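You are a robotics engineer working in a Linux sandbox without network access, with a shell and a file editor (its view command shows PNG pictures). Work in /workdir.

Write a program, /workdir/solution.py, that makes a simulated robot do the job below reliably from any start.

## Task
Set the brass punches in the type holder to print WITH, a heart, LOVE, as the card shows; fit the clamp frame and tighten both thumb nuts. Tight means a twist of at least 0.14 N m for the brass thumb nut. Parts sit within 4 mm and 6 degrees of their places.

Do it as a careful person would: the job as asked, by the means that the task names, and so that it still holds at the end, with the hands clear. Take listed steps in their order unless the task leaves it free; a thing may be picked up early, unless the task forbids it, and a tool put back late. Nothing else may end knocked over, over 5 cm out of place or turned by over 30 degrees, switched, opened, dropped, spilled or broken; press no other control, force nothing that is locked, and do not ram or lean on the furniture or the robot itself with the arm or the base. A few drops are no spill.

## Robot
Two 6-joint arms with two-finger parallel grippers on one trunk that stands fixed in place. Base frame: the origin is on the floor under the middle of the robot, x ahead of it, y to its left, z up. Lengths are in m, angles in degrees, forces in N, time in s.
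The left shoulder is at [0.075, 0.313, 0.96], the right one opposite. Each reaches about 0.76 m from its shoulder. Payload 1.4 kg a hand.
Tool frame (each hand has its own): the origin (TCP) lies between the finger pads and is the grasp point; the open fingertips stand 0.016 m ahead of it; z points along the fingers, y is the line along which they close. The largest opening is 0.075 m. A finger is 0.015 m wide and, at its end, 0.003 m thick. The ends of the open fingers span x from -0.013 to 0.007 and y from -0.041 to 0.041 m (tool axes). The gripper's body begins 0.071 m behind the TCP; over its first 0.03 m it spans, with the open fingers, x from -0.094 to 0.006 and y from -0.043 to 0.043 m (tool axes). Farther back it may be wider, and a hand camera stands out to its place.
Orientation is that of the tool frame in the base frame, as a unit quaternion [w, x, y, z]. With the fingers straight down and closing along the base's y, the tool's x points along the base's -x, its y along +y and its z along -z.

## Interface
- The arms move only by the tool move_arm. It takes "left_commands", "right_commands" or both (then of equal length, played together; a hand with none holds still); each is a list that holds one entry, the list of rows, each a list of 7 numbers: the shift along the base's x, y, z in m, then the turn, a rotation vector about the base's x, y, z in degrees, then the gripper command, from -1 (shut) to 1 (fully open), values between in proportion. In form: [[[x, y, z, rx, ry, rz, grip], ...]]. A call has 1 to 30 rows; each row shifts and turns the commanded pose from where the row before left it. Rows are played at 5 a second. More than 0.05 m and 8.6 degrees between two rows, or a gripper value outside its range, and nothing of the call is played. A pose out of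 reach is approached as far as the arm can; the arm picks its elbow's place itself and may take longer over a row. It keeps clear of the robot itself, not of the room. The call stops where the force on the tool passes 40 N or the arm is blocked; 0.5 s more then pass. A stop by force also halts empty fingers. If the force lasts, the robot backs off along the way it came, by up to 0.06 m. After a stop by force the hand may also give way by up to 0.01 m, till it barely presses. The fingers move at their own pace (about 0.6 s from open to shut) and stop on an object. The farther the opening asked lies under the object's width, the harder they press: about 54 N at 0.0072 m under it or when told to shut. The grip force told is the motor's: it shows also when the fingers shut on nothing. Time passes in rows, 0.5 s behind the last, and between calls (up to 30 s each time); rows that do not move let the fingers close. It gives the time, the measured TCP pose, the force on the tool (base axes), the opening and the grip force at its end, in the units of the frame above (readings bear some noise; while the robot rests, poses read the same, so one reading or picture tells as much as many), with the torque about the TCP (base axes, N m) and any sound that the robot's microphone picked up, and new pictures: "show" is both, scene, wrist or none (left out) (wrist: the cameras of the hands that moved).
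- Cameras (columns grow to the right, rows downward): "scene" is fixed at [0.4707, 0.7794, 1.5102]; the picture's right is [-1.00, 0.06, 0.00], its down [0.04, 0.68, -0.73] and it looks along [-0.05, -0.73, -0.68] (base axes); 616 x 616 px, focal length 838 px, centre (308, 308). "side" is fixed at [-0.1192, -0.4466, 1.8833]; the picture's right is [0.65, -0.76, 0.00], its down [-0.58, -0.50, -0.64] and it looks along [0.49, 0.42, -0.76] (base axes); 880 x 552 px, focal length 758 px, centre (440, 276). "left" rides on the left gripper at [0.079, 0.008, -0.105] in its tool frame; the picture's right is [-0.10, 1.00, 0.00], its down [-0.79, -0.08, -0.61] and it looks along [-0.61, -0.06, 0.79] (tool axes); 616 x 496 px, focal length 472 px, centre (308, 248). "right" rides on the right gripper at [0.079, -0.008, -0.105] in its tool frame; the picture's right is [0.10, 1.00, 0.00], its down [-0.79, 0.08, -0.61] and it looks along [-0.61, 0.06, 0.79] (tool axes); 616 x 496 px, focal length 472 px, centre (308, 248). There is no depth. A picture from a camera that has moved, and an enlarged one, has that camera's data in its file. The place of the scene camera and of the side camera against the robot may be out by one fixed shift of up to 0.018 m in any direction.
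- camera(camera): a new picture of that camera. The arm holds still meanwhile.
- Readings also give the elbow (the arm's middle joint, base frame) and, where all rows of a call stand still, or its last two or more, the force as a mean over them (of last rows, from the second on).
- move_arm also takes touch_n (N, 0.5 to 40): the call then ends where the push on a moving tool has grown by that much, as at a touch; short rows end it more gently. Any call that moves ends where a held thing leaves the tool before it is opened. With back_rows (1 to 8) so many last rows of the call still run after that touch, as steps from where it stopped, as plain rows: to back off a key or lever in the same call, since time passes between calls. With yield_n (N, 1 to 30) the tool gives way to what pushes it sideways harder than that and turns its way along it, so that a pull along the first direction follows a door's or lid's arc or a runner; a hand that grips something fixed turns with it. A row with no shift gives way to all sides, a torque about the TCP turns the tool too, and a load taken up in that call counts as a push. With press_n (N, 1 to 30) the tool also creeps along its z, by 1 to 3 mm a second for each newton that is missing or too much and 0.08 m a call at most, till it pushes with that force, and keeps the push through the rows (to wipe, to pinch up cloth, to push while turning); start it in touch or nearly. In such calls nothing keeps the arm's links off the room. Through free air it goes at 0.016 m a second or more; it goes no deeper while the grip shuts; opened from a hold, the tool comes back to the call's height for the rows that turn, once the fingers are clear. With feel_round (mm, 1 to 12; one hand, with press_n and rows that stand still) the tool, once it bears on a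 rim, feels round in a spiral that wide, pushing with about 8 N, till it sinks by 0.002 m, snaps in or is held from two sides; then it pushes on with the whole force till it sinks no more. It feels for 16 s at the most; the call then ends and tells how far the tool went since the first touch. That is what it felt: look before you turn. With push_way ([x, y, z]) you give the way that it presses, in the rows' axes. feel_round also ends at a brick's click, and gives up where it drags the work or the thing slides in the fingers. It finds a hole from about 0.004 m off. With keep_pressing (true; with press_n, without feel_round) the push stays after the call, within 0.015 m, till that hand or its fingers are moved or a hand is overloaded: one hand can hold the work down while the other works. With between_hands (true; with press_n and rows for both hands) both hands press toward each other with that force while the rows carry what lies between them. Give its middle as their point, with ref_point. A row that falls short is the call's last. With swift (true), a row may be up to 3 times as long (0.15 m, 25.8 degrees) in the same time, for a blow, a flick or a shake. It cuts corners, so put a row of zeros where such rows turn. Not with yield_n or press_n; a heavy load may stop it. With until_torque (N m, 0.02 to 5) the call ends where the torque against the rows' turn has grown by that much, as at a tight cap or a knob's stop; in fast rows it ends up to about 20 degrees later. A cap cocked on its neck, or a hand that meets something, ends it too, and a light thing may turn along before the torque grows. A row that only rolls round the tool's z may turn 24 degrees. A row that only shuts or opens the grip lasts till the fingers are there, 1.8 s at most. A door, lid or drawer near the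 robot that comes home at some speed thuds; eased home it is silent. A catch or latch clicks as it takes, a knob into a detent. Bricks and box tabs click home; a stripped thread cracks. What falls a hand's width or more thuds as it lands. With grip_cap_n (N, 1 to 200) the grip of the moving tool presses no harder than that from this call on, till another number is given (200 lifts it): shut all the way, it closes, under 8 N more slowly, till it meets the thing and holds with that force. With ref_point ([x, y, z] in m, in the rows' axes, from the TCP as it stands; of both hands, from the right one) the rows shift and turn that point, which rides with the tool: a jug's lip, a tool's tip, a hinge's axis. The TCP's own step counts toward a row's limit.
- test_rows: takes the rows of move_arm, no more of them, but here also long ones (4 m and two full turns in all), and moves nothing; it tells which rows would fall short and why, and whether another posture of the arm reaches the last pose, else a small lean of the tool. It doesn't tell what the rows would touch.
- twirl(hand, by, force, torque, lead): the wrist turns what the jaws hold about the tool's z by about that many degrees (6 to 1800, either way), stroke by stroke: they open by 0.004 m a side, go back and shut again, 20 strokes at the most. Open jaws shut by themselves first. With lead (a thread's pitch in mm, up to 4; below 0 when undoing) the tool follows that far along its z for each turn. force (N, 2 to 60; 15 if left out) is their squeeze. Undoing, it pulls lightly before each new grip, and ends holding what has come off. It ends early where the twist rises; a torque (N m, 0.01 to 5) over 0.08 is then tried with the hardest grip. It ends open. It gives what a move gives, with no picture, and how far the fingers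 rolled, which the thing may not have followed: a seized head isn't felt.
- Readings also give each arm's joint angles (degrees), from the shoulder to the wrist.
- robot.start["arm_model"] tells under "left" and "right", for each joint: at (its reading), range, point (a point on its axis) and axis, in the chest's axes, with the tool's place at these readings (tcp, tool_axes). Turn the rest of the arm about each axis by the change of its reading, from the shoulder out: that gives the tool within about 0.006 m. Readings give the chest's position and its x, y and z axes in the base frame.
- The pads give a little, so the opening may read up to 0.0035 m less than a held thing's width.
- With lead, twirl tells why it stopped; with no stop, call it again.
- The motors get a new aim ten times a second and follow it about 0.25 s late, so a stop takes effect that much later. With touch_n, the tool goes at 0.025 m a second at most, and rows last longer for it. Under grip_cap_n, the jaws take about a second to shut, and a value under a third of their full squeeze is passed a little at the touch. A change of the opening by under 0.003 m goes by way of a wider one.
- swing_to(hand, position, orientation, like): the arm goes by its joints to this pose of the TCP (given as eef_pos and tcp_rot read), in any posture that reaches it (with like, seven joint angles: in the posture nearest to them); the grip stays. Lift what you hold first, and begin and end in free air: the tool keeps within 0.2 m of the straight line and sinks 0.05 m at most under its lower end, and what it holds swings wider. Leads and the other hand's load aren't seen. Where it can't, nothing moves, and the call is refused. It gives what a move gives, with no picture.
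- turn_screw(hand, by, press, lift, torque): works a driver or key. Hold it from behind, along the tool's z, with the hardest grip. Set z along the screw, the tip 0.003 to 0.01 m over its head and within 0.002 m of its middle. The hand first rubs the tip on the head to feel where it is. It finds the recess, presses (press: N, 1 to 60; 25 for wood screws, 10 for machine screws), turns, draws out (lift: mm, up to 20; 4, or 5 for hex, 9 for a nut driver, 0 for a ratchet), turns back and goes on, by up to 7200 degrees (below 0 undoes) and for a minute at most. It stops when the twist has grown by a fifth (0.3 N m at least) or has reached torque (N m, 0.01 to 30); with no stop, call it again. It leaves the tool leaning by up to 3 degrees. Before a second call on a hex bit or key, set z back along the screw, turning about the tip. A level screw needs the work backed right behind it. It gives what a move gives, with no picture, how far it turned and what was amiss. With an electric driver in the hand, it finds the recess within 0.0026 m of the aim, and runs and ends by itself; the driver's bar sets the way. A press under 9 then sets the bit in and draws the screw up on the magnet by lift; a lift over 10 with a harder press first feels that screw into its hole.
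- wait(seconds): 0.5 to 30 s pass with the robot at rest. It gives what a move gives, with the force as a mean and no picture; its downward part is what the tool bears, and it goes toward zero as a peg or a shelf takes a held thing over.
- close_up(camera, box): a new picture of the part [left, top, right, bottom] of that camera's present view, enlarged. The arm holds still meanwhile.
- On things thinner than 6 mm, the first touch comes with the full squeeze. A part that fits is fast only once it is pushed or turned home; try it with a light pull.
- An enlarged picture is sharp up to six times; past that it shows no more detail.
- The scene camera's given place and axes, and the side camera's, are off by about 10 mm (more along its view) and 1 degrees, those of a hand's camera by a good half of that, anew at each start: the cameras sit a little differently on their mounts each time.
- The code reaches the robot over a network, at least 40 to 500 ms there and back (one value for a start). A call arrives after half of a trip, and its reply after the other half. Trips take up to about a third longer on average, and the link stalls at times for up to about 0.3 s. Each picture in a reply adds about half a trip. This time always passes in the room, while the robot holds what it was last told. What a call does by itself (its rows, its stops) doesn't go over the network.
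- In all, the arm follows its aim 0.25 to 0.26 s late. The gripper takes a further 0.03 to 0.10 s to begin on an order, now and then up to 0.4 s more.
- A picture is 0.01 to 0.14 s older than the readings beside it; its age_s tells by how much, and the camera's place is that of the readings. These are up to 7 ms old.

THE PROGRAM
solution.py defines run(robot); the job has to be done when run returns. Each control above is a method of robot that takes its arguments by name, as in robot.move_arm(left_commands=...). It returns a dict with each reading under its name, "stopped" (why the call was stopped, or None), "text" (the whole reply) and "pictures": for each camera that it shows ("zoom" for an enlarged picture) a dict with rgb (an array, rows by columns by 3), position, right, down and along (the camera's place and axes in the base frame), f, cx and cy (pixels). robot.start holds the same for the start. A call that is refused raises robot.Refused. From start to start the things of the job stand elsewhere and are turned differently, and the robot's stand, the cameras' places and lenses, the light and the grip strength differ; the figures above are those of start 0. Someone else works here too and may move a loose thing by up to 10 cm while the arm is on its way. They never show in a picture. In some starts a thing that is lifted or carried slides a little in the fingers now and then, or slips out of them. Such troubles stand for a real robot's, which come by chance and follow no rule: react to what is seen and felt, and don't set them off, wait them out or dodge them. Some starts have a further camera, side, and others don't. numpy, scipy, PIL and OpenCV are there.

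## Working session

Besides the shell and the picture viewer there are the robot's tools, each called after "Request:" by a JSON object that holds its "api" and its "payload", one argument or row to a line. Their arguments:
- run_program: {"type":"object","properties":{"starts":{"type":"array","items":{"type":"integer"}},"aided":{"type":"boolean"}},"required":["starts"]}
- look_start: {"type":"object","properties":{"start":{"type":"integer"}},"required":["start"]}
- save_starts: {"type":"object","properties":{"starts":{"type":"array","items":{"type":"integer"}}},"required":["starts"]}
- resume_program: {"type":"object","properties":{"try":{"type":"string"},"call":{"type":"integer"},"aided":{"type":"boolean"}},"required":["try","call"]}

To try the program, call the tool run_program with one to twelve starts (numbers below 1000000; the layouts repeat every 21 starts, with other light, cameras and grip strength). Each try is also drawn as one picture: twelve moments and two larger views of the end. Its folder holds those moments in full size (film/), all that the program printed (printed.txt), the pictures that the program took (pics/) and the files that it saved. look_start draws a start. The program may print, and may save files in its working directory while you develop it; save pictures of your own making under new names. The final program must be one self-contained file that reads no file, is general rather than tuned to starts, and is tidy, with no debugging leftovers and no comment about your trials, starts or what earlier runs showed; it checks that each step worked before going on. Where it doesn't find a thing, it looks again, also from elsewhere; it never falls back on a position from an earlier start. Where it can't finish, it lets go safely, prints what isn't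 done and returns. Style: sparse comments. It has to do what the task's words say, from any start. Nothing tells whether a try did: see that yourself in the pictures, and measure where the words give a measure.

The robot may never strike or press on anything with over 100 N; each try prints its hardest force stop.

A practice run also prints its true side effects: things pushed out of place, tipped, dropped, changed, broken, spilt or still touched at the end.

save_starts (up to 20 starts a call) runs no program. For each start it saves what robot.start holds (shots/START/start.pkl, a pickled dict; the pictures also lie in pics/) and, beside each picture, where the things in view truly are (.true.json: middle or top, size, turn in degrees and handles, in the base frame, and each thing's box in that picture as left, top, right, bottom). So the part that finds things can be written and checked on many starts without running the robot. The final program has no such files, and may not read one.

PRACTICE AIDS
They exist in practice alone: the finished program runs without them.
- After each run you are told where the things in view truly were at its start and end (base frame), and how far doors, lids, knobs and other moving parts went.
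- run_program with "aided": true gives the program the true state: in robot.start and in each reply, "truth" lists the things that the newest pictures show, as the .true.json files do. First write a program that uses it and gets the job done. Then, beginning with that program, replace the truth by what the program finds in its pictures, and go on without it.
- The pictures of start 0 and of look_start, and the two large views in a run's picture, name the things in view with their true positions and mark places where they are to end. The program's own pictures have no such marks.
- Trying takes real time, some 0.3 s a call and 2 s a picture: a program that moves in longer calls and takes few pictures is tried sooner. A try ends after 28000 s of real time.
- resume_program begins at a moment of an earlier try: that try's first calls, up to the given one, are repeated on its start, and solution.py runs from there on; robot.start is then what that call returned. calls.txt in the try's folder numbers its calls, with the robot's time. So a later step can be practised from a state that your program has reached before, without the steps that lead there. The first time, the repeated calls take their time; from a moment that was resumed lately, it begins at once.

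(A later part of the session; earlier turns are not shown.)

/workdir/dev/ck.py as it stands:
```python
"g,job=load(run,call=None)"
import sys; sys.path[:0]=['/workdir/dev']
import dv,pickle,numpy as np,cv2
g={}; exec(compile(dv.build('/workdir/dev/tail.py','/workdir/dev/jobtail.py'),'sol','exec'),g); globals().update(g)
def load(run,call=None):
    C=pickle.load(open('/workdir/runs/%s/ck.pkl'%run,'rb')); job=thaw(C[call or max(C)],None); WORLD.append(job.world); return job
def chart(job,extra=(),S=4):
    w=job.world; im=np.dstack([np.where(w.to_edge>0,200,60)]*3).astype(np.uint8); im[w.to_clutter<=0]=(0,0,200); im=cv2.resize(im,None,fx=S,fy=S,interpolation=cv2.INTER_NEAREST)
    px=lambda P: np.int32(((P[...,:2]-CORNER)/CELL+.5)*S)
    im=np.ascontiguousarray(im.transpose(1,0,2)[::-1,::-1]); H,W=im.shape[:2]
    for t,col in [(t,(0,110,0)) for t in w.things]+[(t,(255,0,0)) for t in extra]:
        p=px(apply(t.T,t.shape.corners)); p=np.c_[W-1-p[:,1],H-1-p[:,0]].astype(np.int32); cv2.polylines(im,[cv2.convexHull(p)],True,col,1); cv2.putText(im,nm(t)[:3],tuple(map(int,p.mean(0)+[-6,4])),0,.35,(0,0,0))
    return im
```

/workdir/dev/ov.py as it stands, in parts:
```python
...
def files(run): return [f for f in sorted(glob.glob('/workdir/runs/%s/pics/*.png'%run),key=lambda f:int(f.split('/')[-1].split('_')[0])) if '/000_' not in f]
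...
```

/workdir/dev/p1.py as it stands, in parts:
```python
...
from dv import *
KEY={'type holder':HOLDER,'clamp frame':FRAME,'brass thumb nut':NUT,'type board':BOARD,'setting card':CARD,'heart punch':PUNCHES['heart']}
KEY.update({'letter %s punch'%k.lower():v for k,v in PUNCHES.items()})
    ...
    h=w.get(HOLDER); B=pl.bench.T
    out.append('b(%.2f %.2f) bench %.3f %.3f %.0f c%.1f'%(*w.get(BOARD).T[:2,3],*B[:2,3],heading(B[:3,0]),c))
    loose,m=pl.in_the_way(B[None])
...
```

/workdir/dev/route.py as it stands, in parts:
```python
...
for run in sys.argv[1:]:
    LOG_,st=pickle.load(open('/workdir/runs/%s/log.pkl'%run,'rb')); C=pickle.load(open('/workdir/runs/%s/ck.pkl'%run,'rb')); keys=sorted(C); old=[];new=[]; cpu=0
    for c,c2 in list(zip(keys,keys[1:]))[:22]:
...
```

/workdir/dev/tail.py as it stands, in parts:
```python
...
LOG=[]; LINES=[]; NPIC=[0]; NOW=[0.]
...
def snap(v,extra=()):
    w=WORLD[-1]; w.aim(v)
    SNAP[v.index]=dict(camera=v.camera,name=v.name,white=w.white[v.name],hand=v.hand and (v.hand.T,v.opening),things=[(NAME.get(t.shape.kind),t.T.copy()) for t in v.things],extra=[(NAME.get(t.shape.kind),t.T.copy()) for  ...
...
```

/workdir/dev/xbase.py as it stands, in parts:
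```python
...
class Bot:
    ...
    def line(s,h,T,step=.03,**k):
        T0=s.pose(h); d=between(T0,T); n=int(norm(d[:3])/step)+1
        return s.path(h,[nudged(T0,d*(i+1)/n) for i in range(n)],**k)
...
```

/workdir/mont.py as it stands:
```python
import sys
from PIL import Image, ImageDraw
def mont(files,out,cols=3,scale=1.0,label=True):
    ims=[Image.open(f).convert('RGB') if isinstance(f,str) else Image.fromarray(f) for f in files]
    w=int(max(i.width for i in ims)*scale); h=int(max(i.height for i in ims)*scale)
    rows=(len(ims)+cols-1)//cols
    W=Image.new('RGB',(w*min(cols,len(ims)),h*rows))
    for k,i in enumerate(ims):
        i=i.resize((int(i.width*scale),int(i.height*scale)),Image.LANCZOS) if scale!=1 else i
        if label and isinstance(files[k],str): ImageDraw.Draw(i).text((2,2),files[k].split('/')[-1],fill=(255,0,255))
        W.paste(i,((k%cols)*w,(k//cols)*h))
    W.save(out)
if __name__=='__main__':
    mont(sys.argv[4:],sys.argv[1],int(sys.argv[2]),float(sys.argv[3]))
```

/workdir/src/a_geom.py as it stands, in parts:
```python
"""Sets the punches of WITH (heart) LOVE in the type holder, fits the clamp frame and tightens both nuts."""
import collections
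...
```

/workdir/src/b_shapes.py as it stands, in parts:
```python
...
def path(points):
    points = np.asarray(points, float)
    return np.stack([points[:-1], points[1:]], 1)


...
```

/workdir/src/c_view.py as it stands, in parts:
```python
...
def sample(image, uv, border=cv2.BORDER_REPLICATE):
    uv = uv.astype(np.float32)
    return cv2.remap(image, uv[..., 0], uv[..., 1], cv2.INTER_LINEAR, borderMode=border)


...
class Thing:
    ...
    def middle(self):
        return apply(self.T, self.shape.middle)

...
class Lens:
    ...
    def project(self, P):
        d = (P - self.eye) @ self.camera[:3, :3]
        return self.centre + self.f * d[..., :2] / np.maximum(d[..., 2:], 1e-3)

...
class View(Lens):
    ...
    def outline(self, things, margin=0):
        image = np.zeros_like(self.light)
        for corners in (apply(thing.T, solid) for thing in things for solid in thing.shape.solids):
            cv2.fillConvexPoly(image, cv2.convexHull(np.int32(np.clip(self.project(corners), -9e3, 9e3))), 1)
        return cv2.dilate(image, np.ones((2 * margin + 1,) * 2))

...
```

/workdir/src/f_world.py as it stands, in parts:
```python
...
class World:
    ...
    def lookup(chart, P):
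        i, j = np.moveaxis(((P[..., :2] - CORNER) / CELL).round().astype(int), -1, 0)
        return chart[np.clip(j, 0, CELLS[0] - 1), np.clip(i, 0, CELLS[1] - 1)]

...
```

```bash
cd /workdir; cat src/g_plan.py
```

```text
# ---------------------------------------------------------------- grasps

HOVER, SHUT = 0.04, 0.004
GRASP = [("pick", float, (4, 4)), ("hold", float, (4, 4)), ("width", float), ("cost", float), ("kind", int)]
TIP = A([(6, 0, 16), (-4.5, 0, 16)]) * MM
PAD = A([p for p in grid(np.arange(-27, 6.1, 1.5), [0], np.arange(-8, 16.1, 1.5)) if p[0] > 0.95 * p[2] - 20]) * MM
OUTPOSTS = np.r_[grid([-4, 6], [-18, 18], [16]), grid([-31, -12], [-23, 23], [-12]),
                 grid([-94, -43], [-43, 0, 43], [-61]), grid([62, 96], [-24, 0, 24], [-87, -125])] * MM


def tips_at(x, y, z, yaw, lean=0.0):
    """The tool with its tips over a place (in mm), their lower corner at that height."""
    T = tool_at((0, 0, 0), yaw, lean)
    corners = apply(T, TIP)
    return pose(A([x, y, z]) * MM - [*corners.mean(0)[:2], corners[:, 2].min()]) @ T


PUSHERS = A([tips_at(0, 0, 2.5, yaw, lean) for yaw, lean in grid(range(0, 360, 30), [-24, 0, 18, 30, 42])])


def pad_grasps(frame, leans, heights, half, low, high):
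    """Tools that close along a frame's y, their leans, and the points of their pads that lie on a face there."""
    choices = grid(leans, np.arange(-9, 10, 3) * MM, heights * MM)
    tools = tool_at(np.c_[choices[:, 1], 0 * choices[:, 1], choices[:, 2]], 0, choices[:, 0]) @ shift(-MM, 0, -0.011)
    x, _, z = np.moveaxis(apply(tools, PAD), -1, 0)
    area = 2.25 * ((abs(x) < half) & (z > low) & (z < high)).sum(1)
    return frame @ tools, choices[:, 0], 0.4 * ramp(area, 150, 40) + 8 * abs(choices[:, 1]), area > 40


def punch_grasps(shape):
    """By the flanks or the sides of its body, or, for one that lies, from end to end."""
    a, grasps = width_of(shape) / 2, []
    for yaw, half, width in ((0, a, 0.018), (180, a, 0.018), (90, 0.009, 2 * a), (270, 0.009, 2 * a)):
        tools, leans, costs, firm = pad_grasps(turn(Z, yaw), np.arange(-174, 181, 6), np.arange(2.5, 24, 3),
                                               half, 0, 0.022)
        x, _, z = np.moveaxis(apply(tools, PAD), -1, 0)
        firm &= ~((abs(x) < half + 0.0015) & (z < 0.008)).any(1) | (yaw % 180 > 0)
        grasps += [(tools[k], tools[k], width, costs[k], 1000 * yaw + leans[k]) for k in np.flatnonzero(firm)]
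    for yaw, half, depth in ((0, a, 0.007), (180, a, 0.007), (90, 0.007, a), (270, 0.007, a)):
        tools, leans, costs, firm = pad_grasps(shift(z=0.012) @ turn(Z, yaw) @ turn(X, 90), np.arange(-42, 43, 6),
                                               np.arange(-8.5, 3, 2), half, -depth, depth)
        grasps += [(tools[k], tools[k], 0.024, costs[k] + 0.2, 1000 * (yaw + 1) + leans[k])
                   for k in np.flatnonzero(firm)]
    return grasps


def nut_grasps():
    """Across its knurl: from above, or from the side for one that stands on edge."""
    grasps = []
    for yaw in range(0, 360, 20):
        grasps += [(tips_at(0, 0, 2.2, yaw, lean),) * 2 + (0.0218, 0, 1000 * yaw + lean) for lean in range(-24, 43, 12)]
        tools, leans, costs, firm = pad_grasps(turn(Z, yaw), np.r_[-126:-47:6, 48:127:6], np.arange(3.5, 10, 3),
                                               0.005, 0.002, 0.011)
        grasps += [(tools[k], tools[k], 0.0218, costs[k], 1000 * yaw + leans[k]) for k in np.flatnonzero(firm)]
    return grasps


def holder_grasps():
    """Over its whole width, or by its nearer wall with the hand leaning outward."""
    grasps = []
    for kind, (yaw, lean) in enumerate(grid([0, 180], [-24, -12, 0, 12, 24, 36])):
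        grasps.append((tips_at(0, 0, 3, yaw, lean),) * 2 + (0.048, 0, kind))
        for slant in range(0, 36, 5):
            at = shift(0, -0.0185, 0.0116 - 0.007 * np.sin(np.radians(slant)))
            grasps.append((at @ turn(X, slant) @ tips_at(0, 0, 0, yaw, lean), tips_at(0, -18.7, 10.5, yaw, lean),
                           0.0105, 0.4 + abs(lean) / 40 + slant / 100, 100 + kind))
    return grasps


def frame_grasps():
    """Across its width: with the tips past its lower face, or, if it lies flat, only with their ends."""
    grasps = []
    for x, yaw, lean in grid([-24, 0, 24], [0, 180], range(-24, 43, 6)):
        for slant, z, cost in ((0, -2, 0), (5, -0.5, 0.25), (9, -0.5, 0.45), (0, 1.6, 0.6 + abs(x) / 60)):
            tool = shift(0, 0.022, z * MM) @ turn(X, slant) @ tips_at(x if yaw else -x, -22, 0, yaw, lean)
            grasps.append((tool, tool, 0.044, cost + (24 - x) / 120, len(grasps)))
    return grasps


@functools.lru_cache(None)
def grasps_of(shape):
    if shape.kind is HOLDER:
        grasps = holder_grasps()
    elif shape.kind is FRAME:
        grasps = frame_grasps()
    elif shape is NUT:
        grasps = nut_grasps()
    else:
        grasps = punch_grasps(shape)
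    return np.rec.array(grasps, GRASP)


@functools.lru_cache(None)
def fitting_grasps(shape):
    """Upright grasps for the holder; a punch juts out past the fingers toward its neighbour."""
    if shape is NUT:
        return grasps_of(NUT)[grasps_of(NUT).hold[:, 2, 2] < -0.999]
    tool = tips_at(width_of(shape) / 2 / MM - 8.2, 0, 9.5, 180)
    flips = (0, 180) if shape in [PUNCHES[k] for k in "IHO"] else (0,)
    return np.rec.array([(turn(Z, flip) @ tool,) * 2 + (0.018, 0, -1 - flip) for flip in flips], GRASP)


def slanted(thing, grasps, angles):
    """The same grasps, also taken askew: the thing turns as the fingers shut."""
    sets = [grasps.copy() for _ in angles]
    for each, angle in zip(sets, angles):
        each.pick = inv(thing.T) @ about(thing.middle, turn(Z, angle)) @ thing.T @ grasps.pick
        each.cost += abs(angle) / 25
    return np.concatenate(sets).view(np.recarray)


def grounded(shape, T, floor=TABLE):
    T = T.copy()
    T[..., 2, 3] += floor - apply(T, shape.corners)[..., 2].min(-1)
    return T


def clears_table(poses):
    corners = np.r_[TIP, A([(-94, 0, -61), (96, 0, -87), (96, 0, -125), (0, -43, -61), (0, 43, -61)]) * MM]
    return (apply(poses, corners)[..., 2] - A([1.5, 1.5, 6, 8, 8, 6, 6]) * MM).min(-1) > TABLE


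def strain(arm, poses):
    """The cost of holding the hand so: endless beyond reach or in the table."""
    margin = np.minimum(arm.reach(poses), arm.reach(poses @ shift(z=-HOVER)))
    cost = 0.3 * ramp(margin, 14, 0) + 0.15 * ((180 - tilt(poses)) / 45) ** 2 + 0.4 * arm.stretch(poses) ** 2
    return np.where((margin > 0.5) & clears_table(poses), cost, np.inf)


# ---------------------------------------------------------------- plans

Plan = collections.namedtuple("Plan", "cost arm grasp spread release")


class Planner:
    def __init__(self, world):
        self.world, self.bench = world, None
        self.failures = collections.Counter()

    def crowding(self, thing, tool, width, spread, least=0.0012):
        """The cost of what stands near the hand as it comes to a pose and shuts."""
        way = A([tool @ shift(z=-back) for back in (0, 0.012, 0.025, HOVER)])
        P = np.r_[apply(way, gripper(round(spread / MM)).skin).reshape(-1, 3),
                  apply(tool, gripper(round(width / MM)).skin)]
        room = self.world.room(P, [thing], 0.008).min()
        return 0.6 * ramp(room, 0.007, 0) ** 2 if room > least and P[:, 2].min() > TABLE - 0.002 + least else np.inf

    def approach(self, thing, grasp, T):
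        """The cost of a grasp among the neighbours, and the opening to come with."""
        body = thing.shape.solids[-1] if small(thing) else A([[0, 0, 0]])
        span = max(grasp.width, 2 * abs(apply(inv(grasp.pick), body)[:, 1]).max() * small(thing))
        return min((self.crowding(thing, T @ grasp.pick, grasp.width, span + gap) + cost, span + gap)
                   for gap, cost in ((0.012, 0), (0.007, 0.2)))

    def holds(self, arm, thing, grasps):
        """The best usable grasp of each kind, best first."""
        costs, best, tries = grasps.cost + strain(arm, thing.T @ grasps.pick), {}, collections.Counter()
        for k in np.argsort(costs)[:np.isfinite(costs).sum()]:
            kind = grasps.kind[k]
            if tries[kind] < 10 and costs[k] < best.get(kind, [np.inf])[0] - 0.05:
                tries[kind] += 1
                cost, spread = self.approach(thing, grasps[k], thing.T)
                if costs[k] + cost < best.get(kind, [np.inf])[0]:
                    best[kind] = Plan(costs[k] + cost, arm, grasps[k], spread, None)
        plans = [p._replace(cost=p.cost + self.failures[thing, arm, p.grasp.kind]) for p in best.values()]
        return sorted(plans, key=lambda p: p.cost)

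    def spots(self, thing):
        """Free places on the table and their costs."""
        world = self.world
        P = grid(np.arange(0.25, 0.68, 0.011), np.arange(-0.6, 0.5, 0.011), [TABLE + 0.003])
        room = np.min([world.room(P, [thing], 0.05), world.lookup(world.to_clutter, P) - 0.005,
                       world.lookup(world.to_edge, P) + 0.006, self.bench.distance(P) - 0.006], 0)
        cost = 0.5 * ramp(room, 0.045, 0.02) + 0.6 * norm(P - place(self.bench.T), axis=1)
        return P[room > 0.026], cost[room > 0.026]

    def prospects(self, thing, poses):
        """About how many moves a thing will still need from each of some poses that are alike in tilt."""
        arms = self.world.arms
        if tilt(poses[0]) > 45:
            grasps = grasps_of(thing.shape)
            upright = np.any([clears_table(self.rocked(thing, flat(0, 0), grasps, share) @ grasps.hold)
                              for share in (-1, 1)], 0)
            grasps = grasps[upright & clears_table(poses[0] @ grasps.hold)]
            holds = grasps.hold[np.unique(grasps.kind, return_index=True)[1]]
            return np.min([3.2 + self.awkward(thing, arm, poses @ G) for arm in arms.values() for G in holds] +
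                          [4.5 + 2 * poses[:, 0, 3]], 0)
        flips = (0,) if thing.named or thing.shape is NUT else (0, 180)
        beyond = np.maximum(norm((place(poses) - SHOULDER["right"])[:, :2], axis=1) - 0.45, 0)
        holds = fitting_grasps(thing.shape).hold[::1 + 3 * (thing.shape is NUT)]
        return np.mean([np.min([self.awkward(thing, arms["right"], poses @ turn(Z, flip) @ G) for G in holds] +
                               [1.2 + 2 * beyond], 0) for flip in flips], 0)

    def awkward(self, thing, arm, tools):
        """Strain, and a rough measure of crowding, for many poses of the hand."""
        costs = strain(arm, tools)
        usable = np.isfinite(costs)
        if usable.any():
            room = self.world.room(apply(tools[usable], OUTPOSTS), [thing], 0.01).min(-1)
            costs[usable] += np.where(room > 0.003, 0.3 * ramp(room, 0.01, 0.003), np.inf)
        return costs

    @staticmethod
    def rocked(thing, poses, grasps, share):
        """Poses tipped about the closing axis by a share of the angle from which the thing surely falls back."""
        axis = grasps.hold[..., :3, 1]
        half_base = np.where(abs(axis[..., 1]) > 0.5, width_of(thing.shape) / 2, 0.013)
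        limit = 0.66 * np.degrees(np.arctan(half_base / 0.0103))
        return grounded(thing.shape, poses @ pose(R=rot(share * limit[..., None] * axis)))

    def shuttle(self, thing):
        """The best move of a small thing to a place from which it is easier to fit."""
        spots, costs = self.spots(thing)
        if not len(spots):
            return None
        order = np.argsort(costs)
        handy = order[norm((spots[order] - SHOULDER["right"])[:, :2], axis=1) < 0.51]
        keep = np.unique(np.r_[order[:25], order[::len(order) // 40 + 1], handy[:15], handy[::len(handy) // 40 + 1]])
        yaws = np.arange(0, 360, 15)
        upright = (pose(spots[keep])[:, None] @ turn(Z, yaws)).reshape(-1, 4, 4)
        faces, options = [upright], []
        lying = [turn(X, 104), turn(X, -104)] if tilt(thing.T) > 135 else [pose(R=thing.T[:3, :3])] * int(tilt(thing.T) > 65)
        faces += [upright @ face @ pose(-thing.shape.middle) for face in lying]
        holds = [plan for arm in self.world.arms.values() for plan in self.holds(
            arm, thing, slanted(thing, grasps_of(thing.shape), (0, -12, 12, -24, 24) if thing.shape.glyph else (0,)))]
        for landings in (grounded(thing.shape, face) for face in faces):
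            values = self.prospects(thing, landings) + np.repeat(costs[keep], len(yaws))
            shares = (0, -0.5, 0.5, -0.75, 0.75, -1, 1) if tilt(thing.T) - tilt(landings[0]) > 45 else (0,)
            for plan, share in ((plan, share) for plan in holds for share in shares):
                if clears_table(self.rocked(thing, landings[0], plan.grasp, share) @ plan.grasp.hold):
                    poses = self.rocked(thing, landings, plan.grasp, share)
                    totals = plan.cost + values + strain(plan.arm, poses @ plan.grasp.hold) + 0.3 * share ** 2
                    options += [plan._replace(cost=totals[k], release=poses[k]) for k in np.argsort(totals)[:80:2]]
        return self.cheapest(thing, options)

    def nudge(self, thing):
        """The best push with shut fingers, for a thing that cannot be gripped where it lies."""
        world, options = self.world, []
        foot = thing.middle * [1, 1, 0] + apply(thing.T, thing.shape.corners)[:, 2].min() * Z
        but = [thing] + [t for t in world.things if t.distance(foot - 0.002 * Z) < 0]
        for way, arm in itertools.product(circle(0, 1, 0, 24), world.arms.values()):
            track = thing.middle + np.outer(np.linspace(0, 0.036, 7), way)
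            room, bare = world.room(track, but), world.lookup(np.minimum(world.to_edge, world.to_clutter), track)
            if room.min() > min(room[0], 0.016) - 0.002 and bare.min() > min(bare[0], 0.03) - 0.003:
                tools, push = pose(foot - 0.025 * way) @ PUSHERS, pose(0.043 * way)
                far = max(norm((track[-1] - SHOULDER[arm.side])[:2]) - 0.5, 0)
                costs = strain(arm, tools) + strain(arm, push @ tools) + 20 * far - 30 * room[-1]
                options += [(cost, arm, tool, push) for cost, tool in zip(costs, tools) if np.isfinite(cost)]
        for cost, arm, tool, push in sorted(options, key=lambda option: option[0]):
            stages = (None, tool), (thing, pose(place(push) / 2) @ tool), (thing, push @ tool)
            if all(np.isfinite(self.crowding(touched, T, SHUT, SHUT)) for touched, T in stages):
                return Plan(cost, arm, np.rec.array([(inv(thing.T) @ tool,) * 2 + (SHUT, 0, 0)], GRASP)[0], SHUT, push)
        return None

    def cheapest(self, thing, options):
        best = None
        for plan in sorted(options, key=lambda p: p.cost)[:1500]:
            if plan.cost >= (best.cost - 0.03 if best else np.inf):
                break
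            width = plan.grasp.width
            cost = plan.cost + self.crowding(thing, plan.release @ plan.grasp.hold, width, width + 0.01)
            if cost < (best.cost if best else np.inf):
                best = plan._replace(cost=cost)
        return best

    def transfers(self, thing, goals):
        """For each goal of a large thing the cost of the best way to bring it there, and those ways."""
        holds = [plan for arm in self.world.arms.values() for plan in self.holds(arm, thing, grasps_of(thing.shape))]
        costs = [plan.cost + strain(plan.arm, goals @ plan.grasp.hold) for plan in holds]
        return holds, A(costs).reshape(len(holds), len(goals))

    def transfer(self, thing, goal):
        holds, costs = self.transfers(thing, goal[None])
        return self.cheapest(thing, [plan._replace(cost=cost, release=goal) for plan, (cost,) in zip(holds, costs)])

    def in_the_way(self, poses, margin=0.028):
        """The loose small things, and which of them a holder at each pose would crowd."""
        loose = [t for t in self.world.map.things if small(t)]
        local = apply(inv(poses), A([t.middle for t in loose]).reshape(-1, 3))
        return loose, norm(np.maximum(abs(local[..., :2]) - [0.113, 0.024], 0), axis=-1) < margin

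    def choose_bench(self):
        """Picks the place where the holder is worked on: in upright reach of the right hand."""
        world, holder, frame = self.world, self.world.holder, self.world.get(FRAME)
        choices = grid(np.arange(0.26, 0.56, 0.006), np.arange(-0.56, 0.05, 0.012), range(-114, -65, 6))
        poses = np.r_[[holder.T], pose(np.c_[choices[:, :2], np.full(len(choices), TABLE)]) @ turn(Z, choices[:, 2])]
        cost = abs(heading(poses[:, :3, 0]) + 90) / 120 - poses[:, 1, 3]
        cost[0] = -1 - holder.T[1, 3] if holder.floor else np.inf
        for x, yaw in ((-62, 180), (62, 180), *grid([-STUD, STUD], [90, 30, 150])):
            tools = poses @ tips_at(x, 0, 20, 0) @ turn(Z, -yaw)
            cost += strain(world.arms["right"], tools) / 3
        keep = np.isfinite(cost)
        poses, cost = poses[keep], cost[keep]
        rim_points = apply(poses, dotted(rim(113, 24, 3), 12)[0])
        movable = [t for t in world.things if small(t) or t is holder]
        room = np.minimum(world.room(rim_points, movable, 0.04), world.lookup(world.to_clutter, rim_points)).min(1)
        edge = world.lookup(world.to_edge, rim_points * 0.8 + 0.2 * place(poses)[:, None]).min(1)
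        sweep = apply(poses, np.concatenate([circle(x, 103, 98, 24) for x in (-STUD, STUD)]) * MM)
        cost += 1.5 * ramp(room, 0.025, 0.008) + 2 * ramp(room, 0.01, 0.004) + ramp(edge, 0.03, 0.005)
        cost += 0.7 * self.in_the_way(poses)[1].sum(1)
        cost += np.where((room > 0.004) & (edge > 0.006) & (world.room(sweep).min(1) > 0), 0, np.inf)
        order = np.argsort(cost)[:min(600, np.isfinite(cost).sum())]
        poses, cost = poses[order], cost[order]
        moved = norm(place(poses) - place(holder.T), axis=1) > 1e-6
        cost += moved * np.minimum(self.transfers(holder, poses)[1].min(0, initial=5), 5)
        if frame:
            cost += np.minimum(self.transfers(frame, poses @ shift(z=0.02))[1].min(0, initial=5), 5)
        if not len(poses):
            raise Trouble("there is no room for the holder within reach")
        self.bench = Thing(HOLDER, poses[cost.argmin()])
        return cost.min()
```

```bash
cd /workdir && cat dev/why.py | head -30; cat > dev/edge.py <<'E'
import sys,glob,pickle,io; sys.path[:0]=['/workdir/dev']
from dv import *
exec(open('/workdir/dev/why.py').read().split('#MAIN')[0]) if 0 else None
E
sed -n 1,40p dev/dv.py; grep -n "plain" src/*.py
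```

```text
import sys; sys.path[:0]=['/workdir/dev']
from ck import *
run,name=sys.argv[1],sys.argv[2]; call=int(sys.argv[3]) if len(sys.argv)>3 else None
job=load(run,call); w=job.world; pl=job.planner
for t in w.map.things: print(nm(t),ps(t.T),t.moves,t.named)
t=job.loose(PUNCHES[name] if name in PUNCHES else NUT)[0]
gr=slanted(t,grasps_of(t.shape),(0,-12,12,-24,24))
for arm in w.arms.values():
    c=strain(arm,t.T@gr.pick); print(arm.side,'reachable',np.isfinite(c).sum(),'of',len(c))
    H=pl.holds(arm,t,gr); print(len(H)); [print('  ',gs(p,t)) for p in H[:8]]
p=pl.shuttle(t); print(p and (gs(p,t),ps(p.release)))
im=chart(job,[t],6); cv2.imwrite('/workdir/v/m.png',im)
import sys,json,glob,pickle,time,os
sys.path[:0]=['/workdir']
from mont import mont
def build(*extra):
    return ''.join(open(f).read() for f in sorted(glob.glob('/workdir/src/*.py'))+list(extra))
exec(compile(build(),'sol','exec'))
np.set_printoptions(linewidth=200,suppress=True,precision=4)
def picture(f):
    d=json.load(open(f.replace('.png','.json'))); d['rgb']=cv2.imread(f)[...,::-1].copy(); return d
def dataset(run):
    "list of dict(file,cam,tag,reading,truth) for runs made with dev/x5.py"
    log=pickle.load(open(run+'/log.pkl','rb')); S={k:(c,t) for k,c,t in log[-1][1]}
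    fs=[f for f in sorted(glob.glob(run+'/pics/*.png')) if '/000_' not in f]; out=[]; T={}; last=None
    for c in log[:-1]:
        for t in c[2].get('truth',[]): T[(t['name'],round(t['centre'][1],2) if 'nut' in t['name'] else 0)]=t
    for k,c in enumerate(log[:-1]):
        if 'left_eef_pos' in c[2]: last=c[2]
        if k in S: out.append(dict(file=fs[len(out)],cam=S[k][0],tag=S[k][1],reading=last,zoom=c[0]=='close_up'))
    return out,list(T.values())
def rd(r,h):
    w,x,y,z=r[h+'_tcp_rot']; return pose(r[h+'_eef_pos'],Rotation.from_quat([x,y,z,w]).as_matrix())
NAME={v:k for k,v in PUNCHES.items()}; NAME.update({STRAY_FRAME:'stray',NUT:'nut',HOLDER:'holder',FRAME:'frame',BOARD:'board',CARD:'card',REST:'rest'})
def draw(v,things,S=1,text=True):
    img=cv2.resize(v.rgb,None,fx=S,fy=S,interpolation=cv2.INTER_CUBIC)
    for t in things:
        if not hasattr(t.shape,'dots'): continue
        P=apply(t.T,t.shape.edges(apply(inv(t.T),v.eye))[0])
        for u in (v.project(P)+.5)*S-.5:
            if abs(u).max()<1e4: cv2.circle(img,(int(round(u[0])),int(round(u[1]))),1 if S*v.scale(t.middle)>3500 else 0,(255,0,255),-1)
        if text and hasattr(t,'support'):
            u=np.clip(v.project(t.middle)*S+[-60,-50],[0,20],[400*S,490*S]); cv2.putText(img,'%s %.2f %.2f %.2f'%(NAME.get(t.shape,''),t.support,t.tint,t.letter),(int(u[0]),int(u[1])),0,.8,(0,255,0),2)
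    return img
src/b_shapes.py:93:        plain = sum(len(p) for p, _ in parts)
src/b_shapes.py:98:        return P[seen], pieces[seen], (np.arange(len(P)) >= plain)[seen]
src/b_shapes.py:193:             [loop(panel) for panel in CARD_PANELS], 2.0, (), "plain", list(zip(CARD_PANELS, (1, 0, -1, -1))),
src/c_view.py:94:        self.plain = ramp(abs(strength), 0.25, 0.18) * ramp(self.light, 0.5, 0.62)
src/f_world.py:285:            votes += weight * sample(view.plain, view.project(cells))
```

```bash
cd /workdir && cat dev/ck.py; cat > dev/edge.py <<'E'
import sys; sys.path[:0]=['/workdir/dev']
from ck import *
for run in sorted(glob.glob('/workdir/runs/03[245]_start*')):
    run=run.split('/')[-1]
    try:
        CK=pickle.load(open('/workdir/runs/%s/ck.pkl'%run,'rb')); job=load(run,min(CK))
    except Exception as e: print(run,repr(e)[:60]); continue
    w=job.world; LOG,st=pickle.load(open('/workdir/runs/%s/log.pkl'%run,'rb'))
    T={}
    for r in [st]+[l[2] for l in LOG[:min(CK)]]:
        for t in r.get('truth') or []: T[t['name']]=t
    H=w.holder; b=T.get('type board'); h=T['type holder']
    off=H.T[0,3]-h['centre'][0]
    xs=np.arange(.25,.6,.001); e=[]
    for y in (-.3,-.15,0,.1,.3):
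        d=w.lookup(w.to_edge,np.c_[xs,0*xs+y,0*xs]); e.append(xs[np.argmax(d>=.02)]-.02-off)
    print(run,'off %.3f'%off,'board',b and b['centre'][0],'edge',np.round(e,3),'rel',b and np.round((A(e)-b['centre'][0])*1e3), 'bench %.3f'%(job.planner.bench.T[0,3]-off) if job.planner.bench else '')
E
python dev/edge.py
```

```text
"g,job=load(run,call=None)"
import sys; sys.path[:0]=['/workdir/dev']
import dv,pickle,numpy as np,cv2
g={}; exec(compile(dv.build('/workdir/dev/tail.py','/workdir/dev/jobtail.py'),'sol','exec'),g); globals().update(g)
def load(run,call=None):
    C=pickle.load(open('/workdir/runs/%s/ck.pkl'%run,'rb')); job=thaw(C[call or max(C)],None); WORLD.append(job.world); return job
def chart(job,extra=(),S=4):
    w=job.world; im=np.dstack([np.where(w.to_edge>0,200,60)]*3).astype(np.uint8); im[w.to_clutter<=0]=(0,0,200); im=cv2.resize(im,None,fx=S,fy=S,interpolation=cv2.INTER_NEAREST)
    px=lambda P: np.int32(((P[...,:2]-CORNER)/CELL+.5)*S)
    im=np.ascontiguousarray(im.transpose(1,0,2)[::-1,::-1]); H,W=im.shape[:2]
    for t,col in [(t,(0,110,0)) for t in w.things]+[(t,(255,0,0)) for t in extra]:
        p=px(apply(t.T,t.shape.corners)); p=np.c_[W-1-p[:,1],H-1-p[:,0]].astype(np.int32); cv2.polylines(im,[cv2.convexHull(p)],True,col,1); cv2.putText(im,nm(t)[:3],tuple(map(int,p.mean(0)+[-6,4])),0,.35,(0,0,0))
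    return imTraceback (most recent call last):
  File "/workdir/dev/edge.py", line 3, in <module>
    for run in sorted(glob.glob('/workdir/runs/03[245]_start*')):
                      ^^^^
NameError: name 'glob' is not defined. Did you forget to import 'glob'?
```

```bash
cd /workdir && sed -i 's/^from ck import \*/from ck import *\nimport glob/' dev/edge.py && python dev/edge.py
```

```text
032_start1022 off -0.002 board 0.468 edge [0.315 0.31  0.31  0.31  0.315] rel [-153. -158. -158. -158. -153.] 
032_start1023 off -0.003 board 0.518 edge [0.361 0.361 0.361 0.361 0.361] rel [-157. -157. -157. -157. -157.] 
032_start1026 off 0.006 board 0.468 edge [0.317 0.317 0.312 0.307 0.317] rel [-151. -151. -156. -161. -151.] 
032_start21 off 0.014 board 0.568 edge [0.399 0.399 0.404 0.404 0.409] rel [-169. -169. -164. -164. -159.] 
032_start24 off -0.005 board 0.518 edge [0.358 0.318 0.283 0.258 0.235] rel [-160. -200. -235. -260. -283.] 
032_start26 off 0.012 board 0.568 edge [0.421 0.416 0.406 0.406 0.401] rel [-147. -152. -162. -162. -167.] 
032_start28 off -0.003 board 0.518 edge [0.361 0.361 0.361 0.361 0.361] rel [-157. -157. -157. -157. -157.] 
032_start29 off 0.004 board 0.418 edge [0.274 0.269 0.269 0.269 0.269] rel [-144. -149. -149. -149. -149.] 
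032_start31 off 0.005 board 0.468 edge [0.313 0.308 0.308 0.308 0.308] rel [-155. -160. -160. -160. -160.] 
032_start32 off 0.011 board 0.468 edge [0.219 0.317 0.312 0.312 0.312] rel [-249. -151. -156. -156. -156.] 
032_start34 off 0.001 board 0.405 edge [0.277 0.272 0.272 0.267 0.267] rel [-128. -133. -133. -138. -138.] 
032_start38 off 0.010 board 0.568 edge [0.408 0.408 0.408 0.403 0.403] rel [-160. -160. -160. -165. -165.] 
034_start1024 off 0.009 board 0.518 edge [0.364 0.359 0.359 0.359 0.359] rel [-154. -159. -159. -159. -159.] 
034_start1029 off 0.007 board 0.568 edge [0.411 0.406 0.406 0.406 0.406] rel [-157. -162. -162. -162. -162.] 
034_start22 off 0.011 board 0.418 edge [0.267 0.262 0.257 0.257 0.252] rel [-151. -156. -161. -161. -166.] 
034_start35 off -0.002 board 0.468 edge [0.315 0.31  0.31  0.305 0.31 ] rel [-153. -158. -158. -163. -158.] 
034_start36 off -0.005 board 0.518 edge [0.368 0.368 0.363 0.363 0.363] rel [-150. -150. -155. -155. -155.] 
034_start39 off 0.012 board 0.468 edge [0.316 0.311 0.306 0.306 0.311] rel [-152. -157. -162. -162. -157.] 
034_start40 off 0.002 board 0.483 edge [0.321 0.316 0.311 0.311 0.316] rel [-162. -167. -172. -172. -167.] 
034_start41 off 0.006 board 0.468 edge [0.224 0.277 0.227 0.224 0.224] rel [-244. -191. -241. -244. -244.] 
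034_start45 off 0.005 board 0.518 edge [0.358 0.353 0.348 0.348 0.358] rel [-160. -165. -170. -170. -160.] 
034_start47 off 0.004 board 0.568 edge [0.404 0.404 0.409 0.409 0.414] rel [-164. -164. -159. -159. -154.] 
034_start50 off 0.005 board 0.418 edge [0.273 0.268 0.268 0.268 0.268] rel [-145. -150. -150. -150. -150.] 
034_start52 off -0.002 board 0.468 edge [0.32  0.315 0.315 0.31  0.31 ] rel [-148. -153. -153. -158. -158.] 
035_start1024 off 0.007 board 0.518 edge [0.361 0.361 0.361 0.361 0.361] rel [-157. -157. -157. -157. -157.] 
035_start1029 off 0.005 board 0.568 edge [0.408 0.403 0.403 0.403 0.408] rel [-160. -165. -165. -165. -160.] 
035_start1031 off 0.006 board 0.522 edge [0.342 0.302 0.262 0.232 0.224] rel [-180. -220. -260. -290. -298.] 
035_start1035 off 0.001 board 0.535 edge [0.362 0.357 0.357 0.357 0.362] rel [-173. -178. -178. -178. -173.] 
035_start40 off 0.001 board 0.483 edge [0.322 0.317 0.312 0.312 0.317] rel [-161. -166. -171. -171. -166.] 
035_start41 off 0.006 board 0.468 edge [0.224 0.277 0.227 0.224 0.224] rel [-244. -191. -241. -244. -244.] 
035_start45 off 0.002 board 0.518 edge [0.361 0.356 0.351 0.351 0.361] rel [-157. -162. -167. -167. -157.] 
035_start48 off 0.007 board 0.535 edge [0.361 0.361 0.356 0.356 0.351] rel [-174. -174. -179. -179. -184.] 
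035_start51 off 0.002 board 0.5 edge [0.361 0.356 0.356 0.361 0.366] rel [-139. -144. -144. -139. -134.] 
035_start54 off 0.004 board 0.518 edge [0.359 0.359 0.359 0.359 0.359] rel [-159. -159. -159. -159. -159.] 
035_start58 off 0.012 board 0.518 edge [0.361 0.361 0.361 0.361 0.361] rel [-157. -157. -157. -157. -157.] 
035_start60 off 0.012 board 0.468 edge [0.316 0.311 0.306 0.306 0.311] rel [-152. -157. -162. -162. -157.] 
```

```bash
cd /workdir && sed -n 60,125p src/c_view.py; cat > dev/edge2.py <<'E'
import sys; sys.path[:0]=['/workdir/dev']
import ov,glob
from dv import *
def views(run):
    S=pickle.load(open('/workdir/runs/%s/snap.pkl'%run,'rb'))
    tr=open('/workdir/runs/%s/trace.txt'%run).read().split('\n')
    a=int(next(l for l in tr if 'SURVEY' in l).split()[1][1:]); b=int(next(l for l in tr if ' CK ' in l).split()[1][1:])
    fs=ov.files(run); V=[]
    for k in range(a+1,b+1):
        if 'zoom' not in fs[k-1+len(fs)-max(S)]: V.append(ov.load(run,k))
    for v in V: v.things=V[-1].things
    return V
if __name__=='__main__':
    rows=[]
    for run in sys.argv[1:]:
        V=views(run); xs=np.arange(.24,.48,.002); ys=np.arange(.5,-.5,-.004)
        cells=np.dstack([*np.meshgrid(xs,ys),np.full((len(ys),len(xs)),TABLE)])
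        ims=[np.uint8(cv2.remap(v.rgb,*np.moveaxis(v.project(cells).astype(np.float32),-1,0),cv2.INTER_LINEAR)*sample(v.mask,v.project(cells),cv2.BORDER_CONSTANT)[...,None]) for v in V[:11]]
        rows.append(np.hstack(ims))
    cv2.imwrite('/workdir/v/m.png',np.vstack(rows)[...,::-1])
E
python dev/edge2.py 035_start41 035_start1031 035_start58 032_start24 032_start32
```

```text
        return self.f / norm(p - self.eye, axis=-1)

    def inside(self, P, border=3):
        uv = self.project(P)
        return ((uv > border) & (uv < self.size - 1 - border)).all(-1)

    def shows(self, P, but=None):
        seen = self.inside(P)
        for thing in self.things + [self.hand] * bool(self.hand):
            gap = norm(np.cross(unit(P - self.eye), thing.middle - self.eye), axis=-1).min(initial=1)
            if thing is not but and gap < thing.shape.radius:
                back = inv(thing.T)
                margin = 8e-4 if thing is self.hand else -3e-4
                seen &= ~thing.shape.hides(apply(back, P), apply(back, self.eye), margin)
        return seen

    def share(self, thing):
        """How much of a thing is in sight; a letter that shows whole counts for most of its punch."""
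        P, _, letter = thing.shape.edges(apply(inv(thing.T), self.eye))
        seen = self.shows(apply(thing.T, P), thing)
        return max(seen.mean(), 0.8 * seen[letter].sum() / max(letter.sum(), 1))


class View(Lens):
    def __init__(self, picture, white):
        super().__init__(picture)
        smooth = blur(np.asarray(picture["rgb"], np.float32), 0.7)
        self.lab = cv2.cvtColor(smooth / 255, cv2.COLOR_RGB2Lab)
        r, g, b = np.moveaxis(smooth / np.float32(white) + 0.02, 2, 0)
        strength, hue = 1 - b / r, (g - b) / np.maximum(r - b, 0.02)
        self.light = (r + g) / 2
        self.brass = np.maximum(ramp(strength, 0.36, 0.5) * ramp(hue, 0.52, 0.6),
                                ramp(strength, 0.74, 0.82) * ramp(hue, 0.38, 0.46))
        self.wood = ramp((1.8 * r - 3 * g + 1.2 * b) / r, 0.1, 0.2) * ramp(strength, 0.12, 0.2)
        self.plain = ramp(abs(strength), 0.25, 0.18) * ramp(self.light, 0.5, 0.62)
        self.steel = ramp(strength, 0.2, 0.12) * ramp(self.light, 0.7, 0.55)
        self.mask = np.ones_like(self.light)

    def outline(self, things, margin=0):
        image = np.zeros_like(self.light)
        for corners in (apply(thing.T, solid) for thing in things for solid in thing.shape.solids):
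            cv2.fillConvexPoly(image, cv2.convexHull(np.int32(np.clip(self.project(corners), -9e3, 9e3))), 1)
        return cv2.dilate(image, np.ones((2 * margin + 1,) * 2))

    def brass_spots(self, known=()):
        """Places where brass shows that none of the known things accounts for, the largest first."""
        rest = self.brass * self.mask * (1 - self.outline(known, int(0.003 * self.f / (self.eye[2] - TABLE))))
        found = cv2.morphologyEx((rest > 0.6).astype(np.uint8), cv2.MORPH_OPEN, np.ones((2, 2)))
        _, _, stats, middles = cv2.connectedComponentsWithStats(found)
        spots = self.on_plane(middles[1:], TABLE + 0.012)
        areas = stats[1:, 4] / self.scale(spots) ** 2
        near = (abs(spots[:, 0] - 0.5) < 0.32) & (abs(spots[:, 1]) < 0.65)
        return [spots[k] for k in np.argsort(-areas) if near[k] and 50e-6 < areas[k] < 4000e-6]


def search(view, guesses, centre, radius, cell):
    """Slides each (shape, pose) over the level plane round the centre; gives (score, shape, pose), best first."""
    half = int(1.5 * max(shape.radius for shape, _ in guesses) / cell) + 2
    free = int(radius / cell)
    steps = np.arange(-half - free, half + free + 1) * cell
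    uv = view.project(centre + np.dstack([*np.meshgrid(steps, steps), np.zeros((len(steps),) * 2)]))
    softness = max(0.3, 0.5 * cell * view.scale(centre))
    lab = blur(sample(blur(view.lab, softness), uv), 0.6)
    gx, gy = np.gradient(lab, axis=1), np.gradient(lab, axis=0)
    field = np.dstack([(gx * gx - gy * gy).sum(2), (2 * gx * gy).sum(2)]) / ((gx * gx + gy * gy).sum(2)[..., None] + 5)
    valid = sample(view.mask, uv, cv2.BORDER_CONSTANT)[..., None]
```

View /workdir/v/m.png

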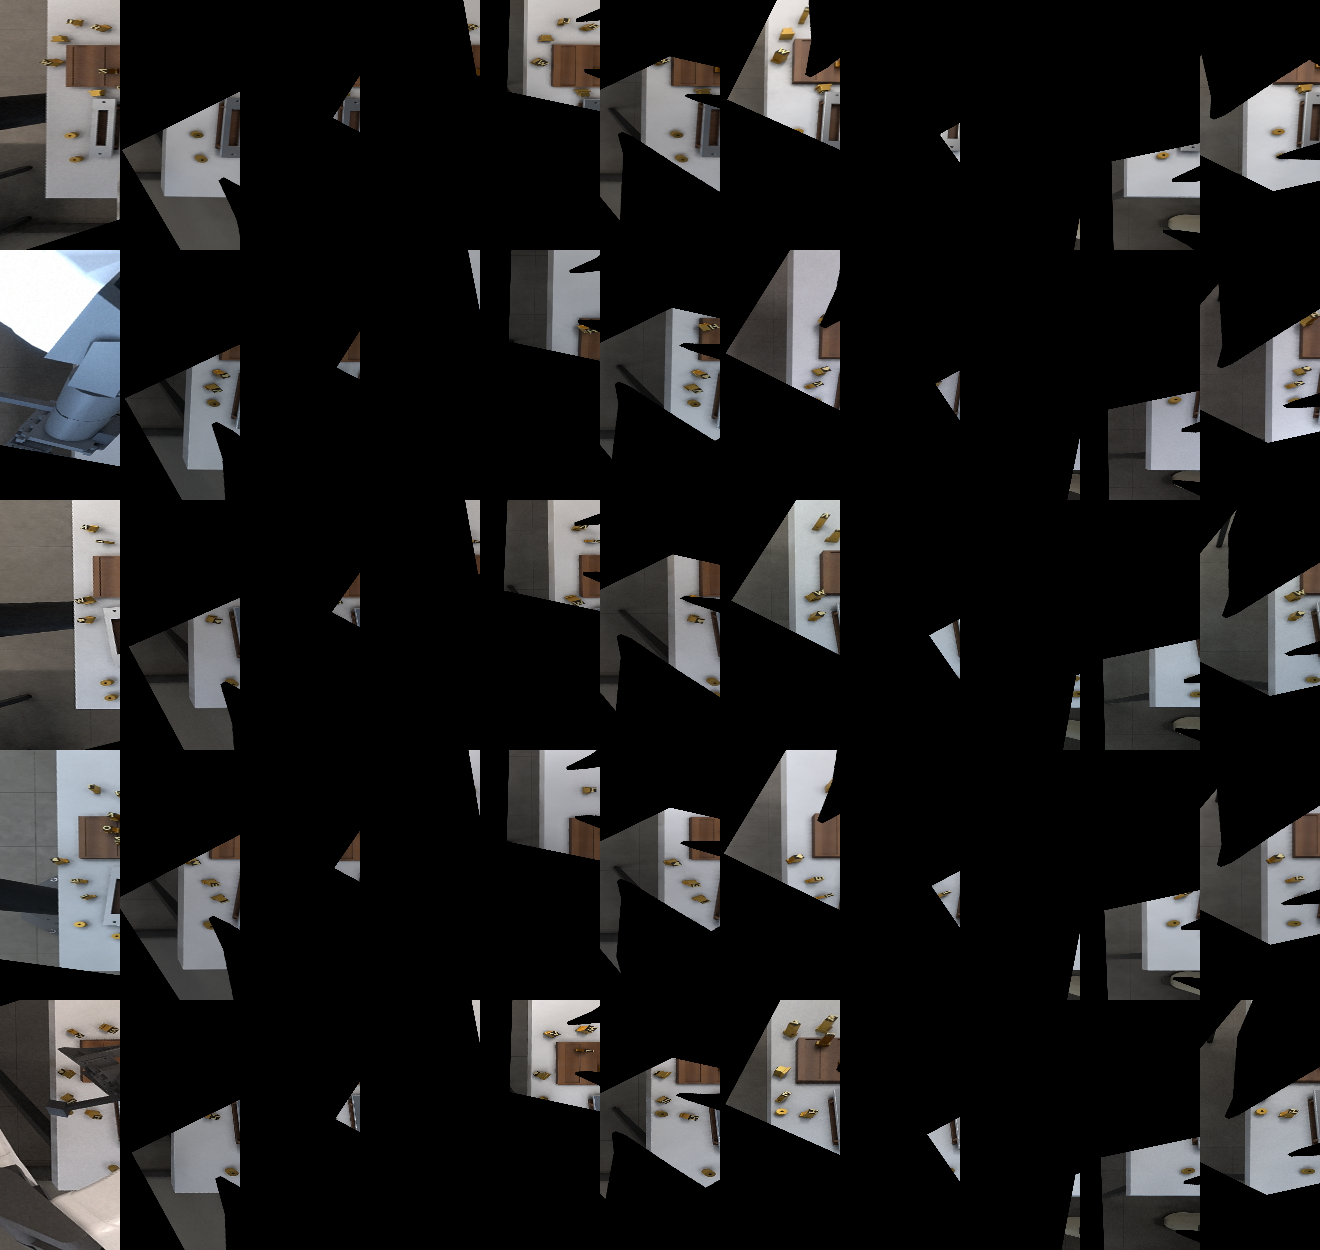

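```bash
cd /workdir && cat > dev/edge3.py <<'E'
import sys; sys.path[:0]=['/workdir/dev']
import edge2,glob
from dv import *
def profile(V,axis,across,things):
    steps=min(t.middle[axis] for t in things)+np.arange(-0.2,0,0.002)
    P=np.dstack([*np.meshgrid(steps,across),np.full((len(across),len(steps)),TABLE)])[...,[axis,1-axis,2]]
    tot=cnt=1e-6
    for v in V:
        if v.name=='scene': continue
        uv=v.project(P); clear=sample(v.mask*(1-v.outline(things,5)),uv,cv2.BORDER_CONSTANT)>.99
        L=sample(np.log(v.light),uv); ok=clear[:,2:]&clear[:,:-2]
        tot=tot+(np.clip(L[:,2:]-L[:,:-2],0,.1)*ok).sum(0); cnt=cnt+ok.sum(0)
    return steps[1:-1],tot/(cnt+10)
img=[]
for run in sorted(glob.glob('/workdir/runs/03[245]_start*')):
    run=run.split('/')[-1]
    if run[:3]=='034' and run[9:] in ('40','41','45','1024','1029'): continue
    V=edge2.views(run); th=V[-1].things
    LOG,st=pickle.load(open('/workdir/runs/%s/log.pkl'%run,'rb')); T={}
    for r in [st]+[l[2] for l in LOG[:45]]:
        for t in r.get('truth') or []: T[t['name']]=t
    H=[t for t in th if t.shape is HOLDER][0]; off=H.T[:2,3]-T['type holder']['centre'][:2]
    bx=T['type board']['centre'][0]; nom=A([.418,.468,.518,.568]); bx=nom[abs(nom-bx).argmin()]
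    row=np.full((40,1000,3),255,np.uint8); out=[]
    s,p=profile(V,0,np.arange(-.25,.35,.005),th)
    pk=[k for k in range(1,len(p)-1) if p[k]>=p[k-1] and p[k]>=p[k+1] and p[k]>.4*p.max()]; front=s[pk[-1]]
    cv2.polylines(row,[np.int32(np.c_[(s-off[0]-bx+.138)*2000+250,38-p*380])],False,(0,0,0)); cv2.line(row,(250,0),(250,40),(0,0,255))
    s2,p2=profile(V,1,front+np.arange(.015,.15,.003),th)
    pk=[k for k in range(1,len(p2)-1) if p2[k]>=p2[k-1] and p2[k]>=p2[k+1] and p2[k]>.4*p2.max()]; end=s2[pk[-1]] if pk else np.nan
    cv2.polylines(row,[np.int32(np.c_[(s2-s2[0])*2000+550,38-p2*380])],False,(0,0,0)); cv2.putText(row,run,(0,14),0,.45,(255,0,0)); img.append(row)
    print(run,'front rel %.0f'%((front-off[0]-bx)*1e3),'max %.3f'%p.max(),'end %.3f rel board %.3f max %.3f'%(end-off[1],end-off[1]-T['type board']['centre'][1],p2.max()),'miny %.3f'%min(t.middle[1] for t in th),flush=True)
cv2.imwrite('/workdir/v/m.png',np.vstack(img))
E
time python dev/edge3.py
```

```text
032_start1022 front rel -138 max 0.088 end -0.474 rel board -0.524 max 0.087 miny -0.411
032_start1023 front rel -144 max 0.081 end -0.450 rel board -0.550 max 0.089 miny -0.351
032_start1026 front rel -139 max 0.080 end -0.427 rel board -0.527 max 0.054 miny -0.351
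032_start21 front rel -138 max 0.068 end -0.329 rel board -0.529 max 0.084 miny -0.259
032_start24 front rel -140 max 0.065 end -0.378 rel board -0.528 max 0.090 miny -0.296
032_start26 front rel -140 max 0.093 end -0.427 rel board -0.527 max 0.074 miny -0.332
032_start28 front rel -143 max 0.089 end -0.426 rel board -0.523 max 0.084 miny -0.391
032_start29 front rel -146 max 0.085 end -0.378 rel board -0.528 max 0.078 miny -0.300
032_start31 front rel -144 max 0.089 end -0.387 rel board -0.537 max 0.086 miny -0.303
032_start32 front rel -137 max 0.096 end -0.270 rel board -0.520 max 0.061 miny -0.200
032_start34 front rel -140 max 0.095 end -0.377 rel board -0.530 max 0.082 miny -0.342
032_start38 front rel -140 max 0.098 end -0.476 rel board -0.526 max 0.080 miny -0.431
034_start22 front rel -145 max 0.094 end -0.428 rel board -0.528 max 0.088 miny -0.351
034_start35 front rel -143 max 0.082 end -0.478 rel board -0.528 max 0.088 miny -0.408
034_start36 front rel -140 max 0.087 end -0.431 rel board -0.531 max 0.086 miny -0.358
034_start39 front rel -149 max 0.083 end -0.434 rel board -0.534 max 0.079 miny -0.352
034_start47 front rel -138 max 0.054 end -0.426 rel board -0.526 max 0.087 miny -0.345
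034_start50 front rel -140 max 0.094 end -0.379 rel board -0.529 max 0.087 miny -0.297
034_start52 front rel -139 max 0.096 end -0.377 rel board -0.527 max 0.088 miny -0.288
035_start1024 front rel -142 max 0.087 end -0.329 rel board -0.529 max 0.089 miny -0.282
035_start1029 front rel -137 max 0.080 end -0.327 rel board -0.527 max 0.091 miny -0.250
035_start1031 front rel -143 max 0.088 end -0.376 rel board -0.524 max 0.089 miny -0.290
035_start1035 front rel -137 max 0.081 end -0.477 rel board -0.541 max 0.080 miny -0.427
035_start40 front rel -139 max 0.092 end -0.329 rel board -0.532 max 0.089 miny -0.229
035_start41 front rel -141 max 0.087 end -0.278 rel board -0.528 max 0.089 miny -0.201
035_start45 front rel -141 max 0.092 end -0.375 rel board -0.525 max 0.089 miny -0.298
035_start48 front rel -143 max 0.082 end -0.480 rel board -0.544 max 0.077 miny -0.425
035_start51 front rel -137 max 0.060 end -0.421 rel board -0.527 max 0.086 miny -0.350
035_start54 front rel -142 max 0.070 end -0.425 rel board -0.525 max 0.088 miny -0.347
035_start58 front rel -142 max 0.097 end -0.330 rel board -0.530 max 0.091 miny -0.277
035_start60 front rel -143 max 0.088 end -0.431 rel board -0.531 max 0.060 miny -0.355
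real	0m17.987s
user	0m16.660s
sys	0m0.589s
```

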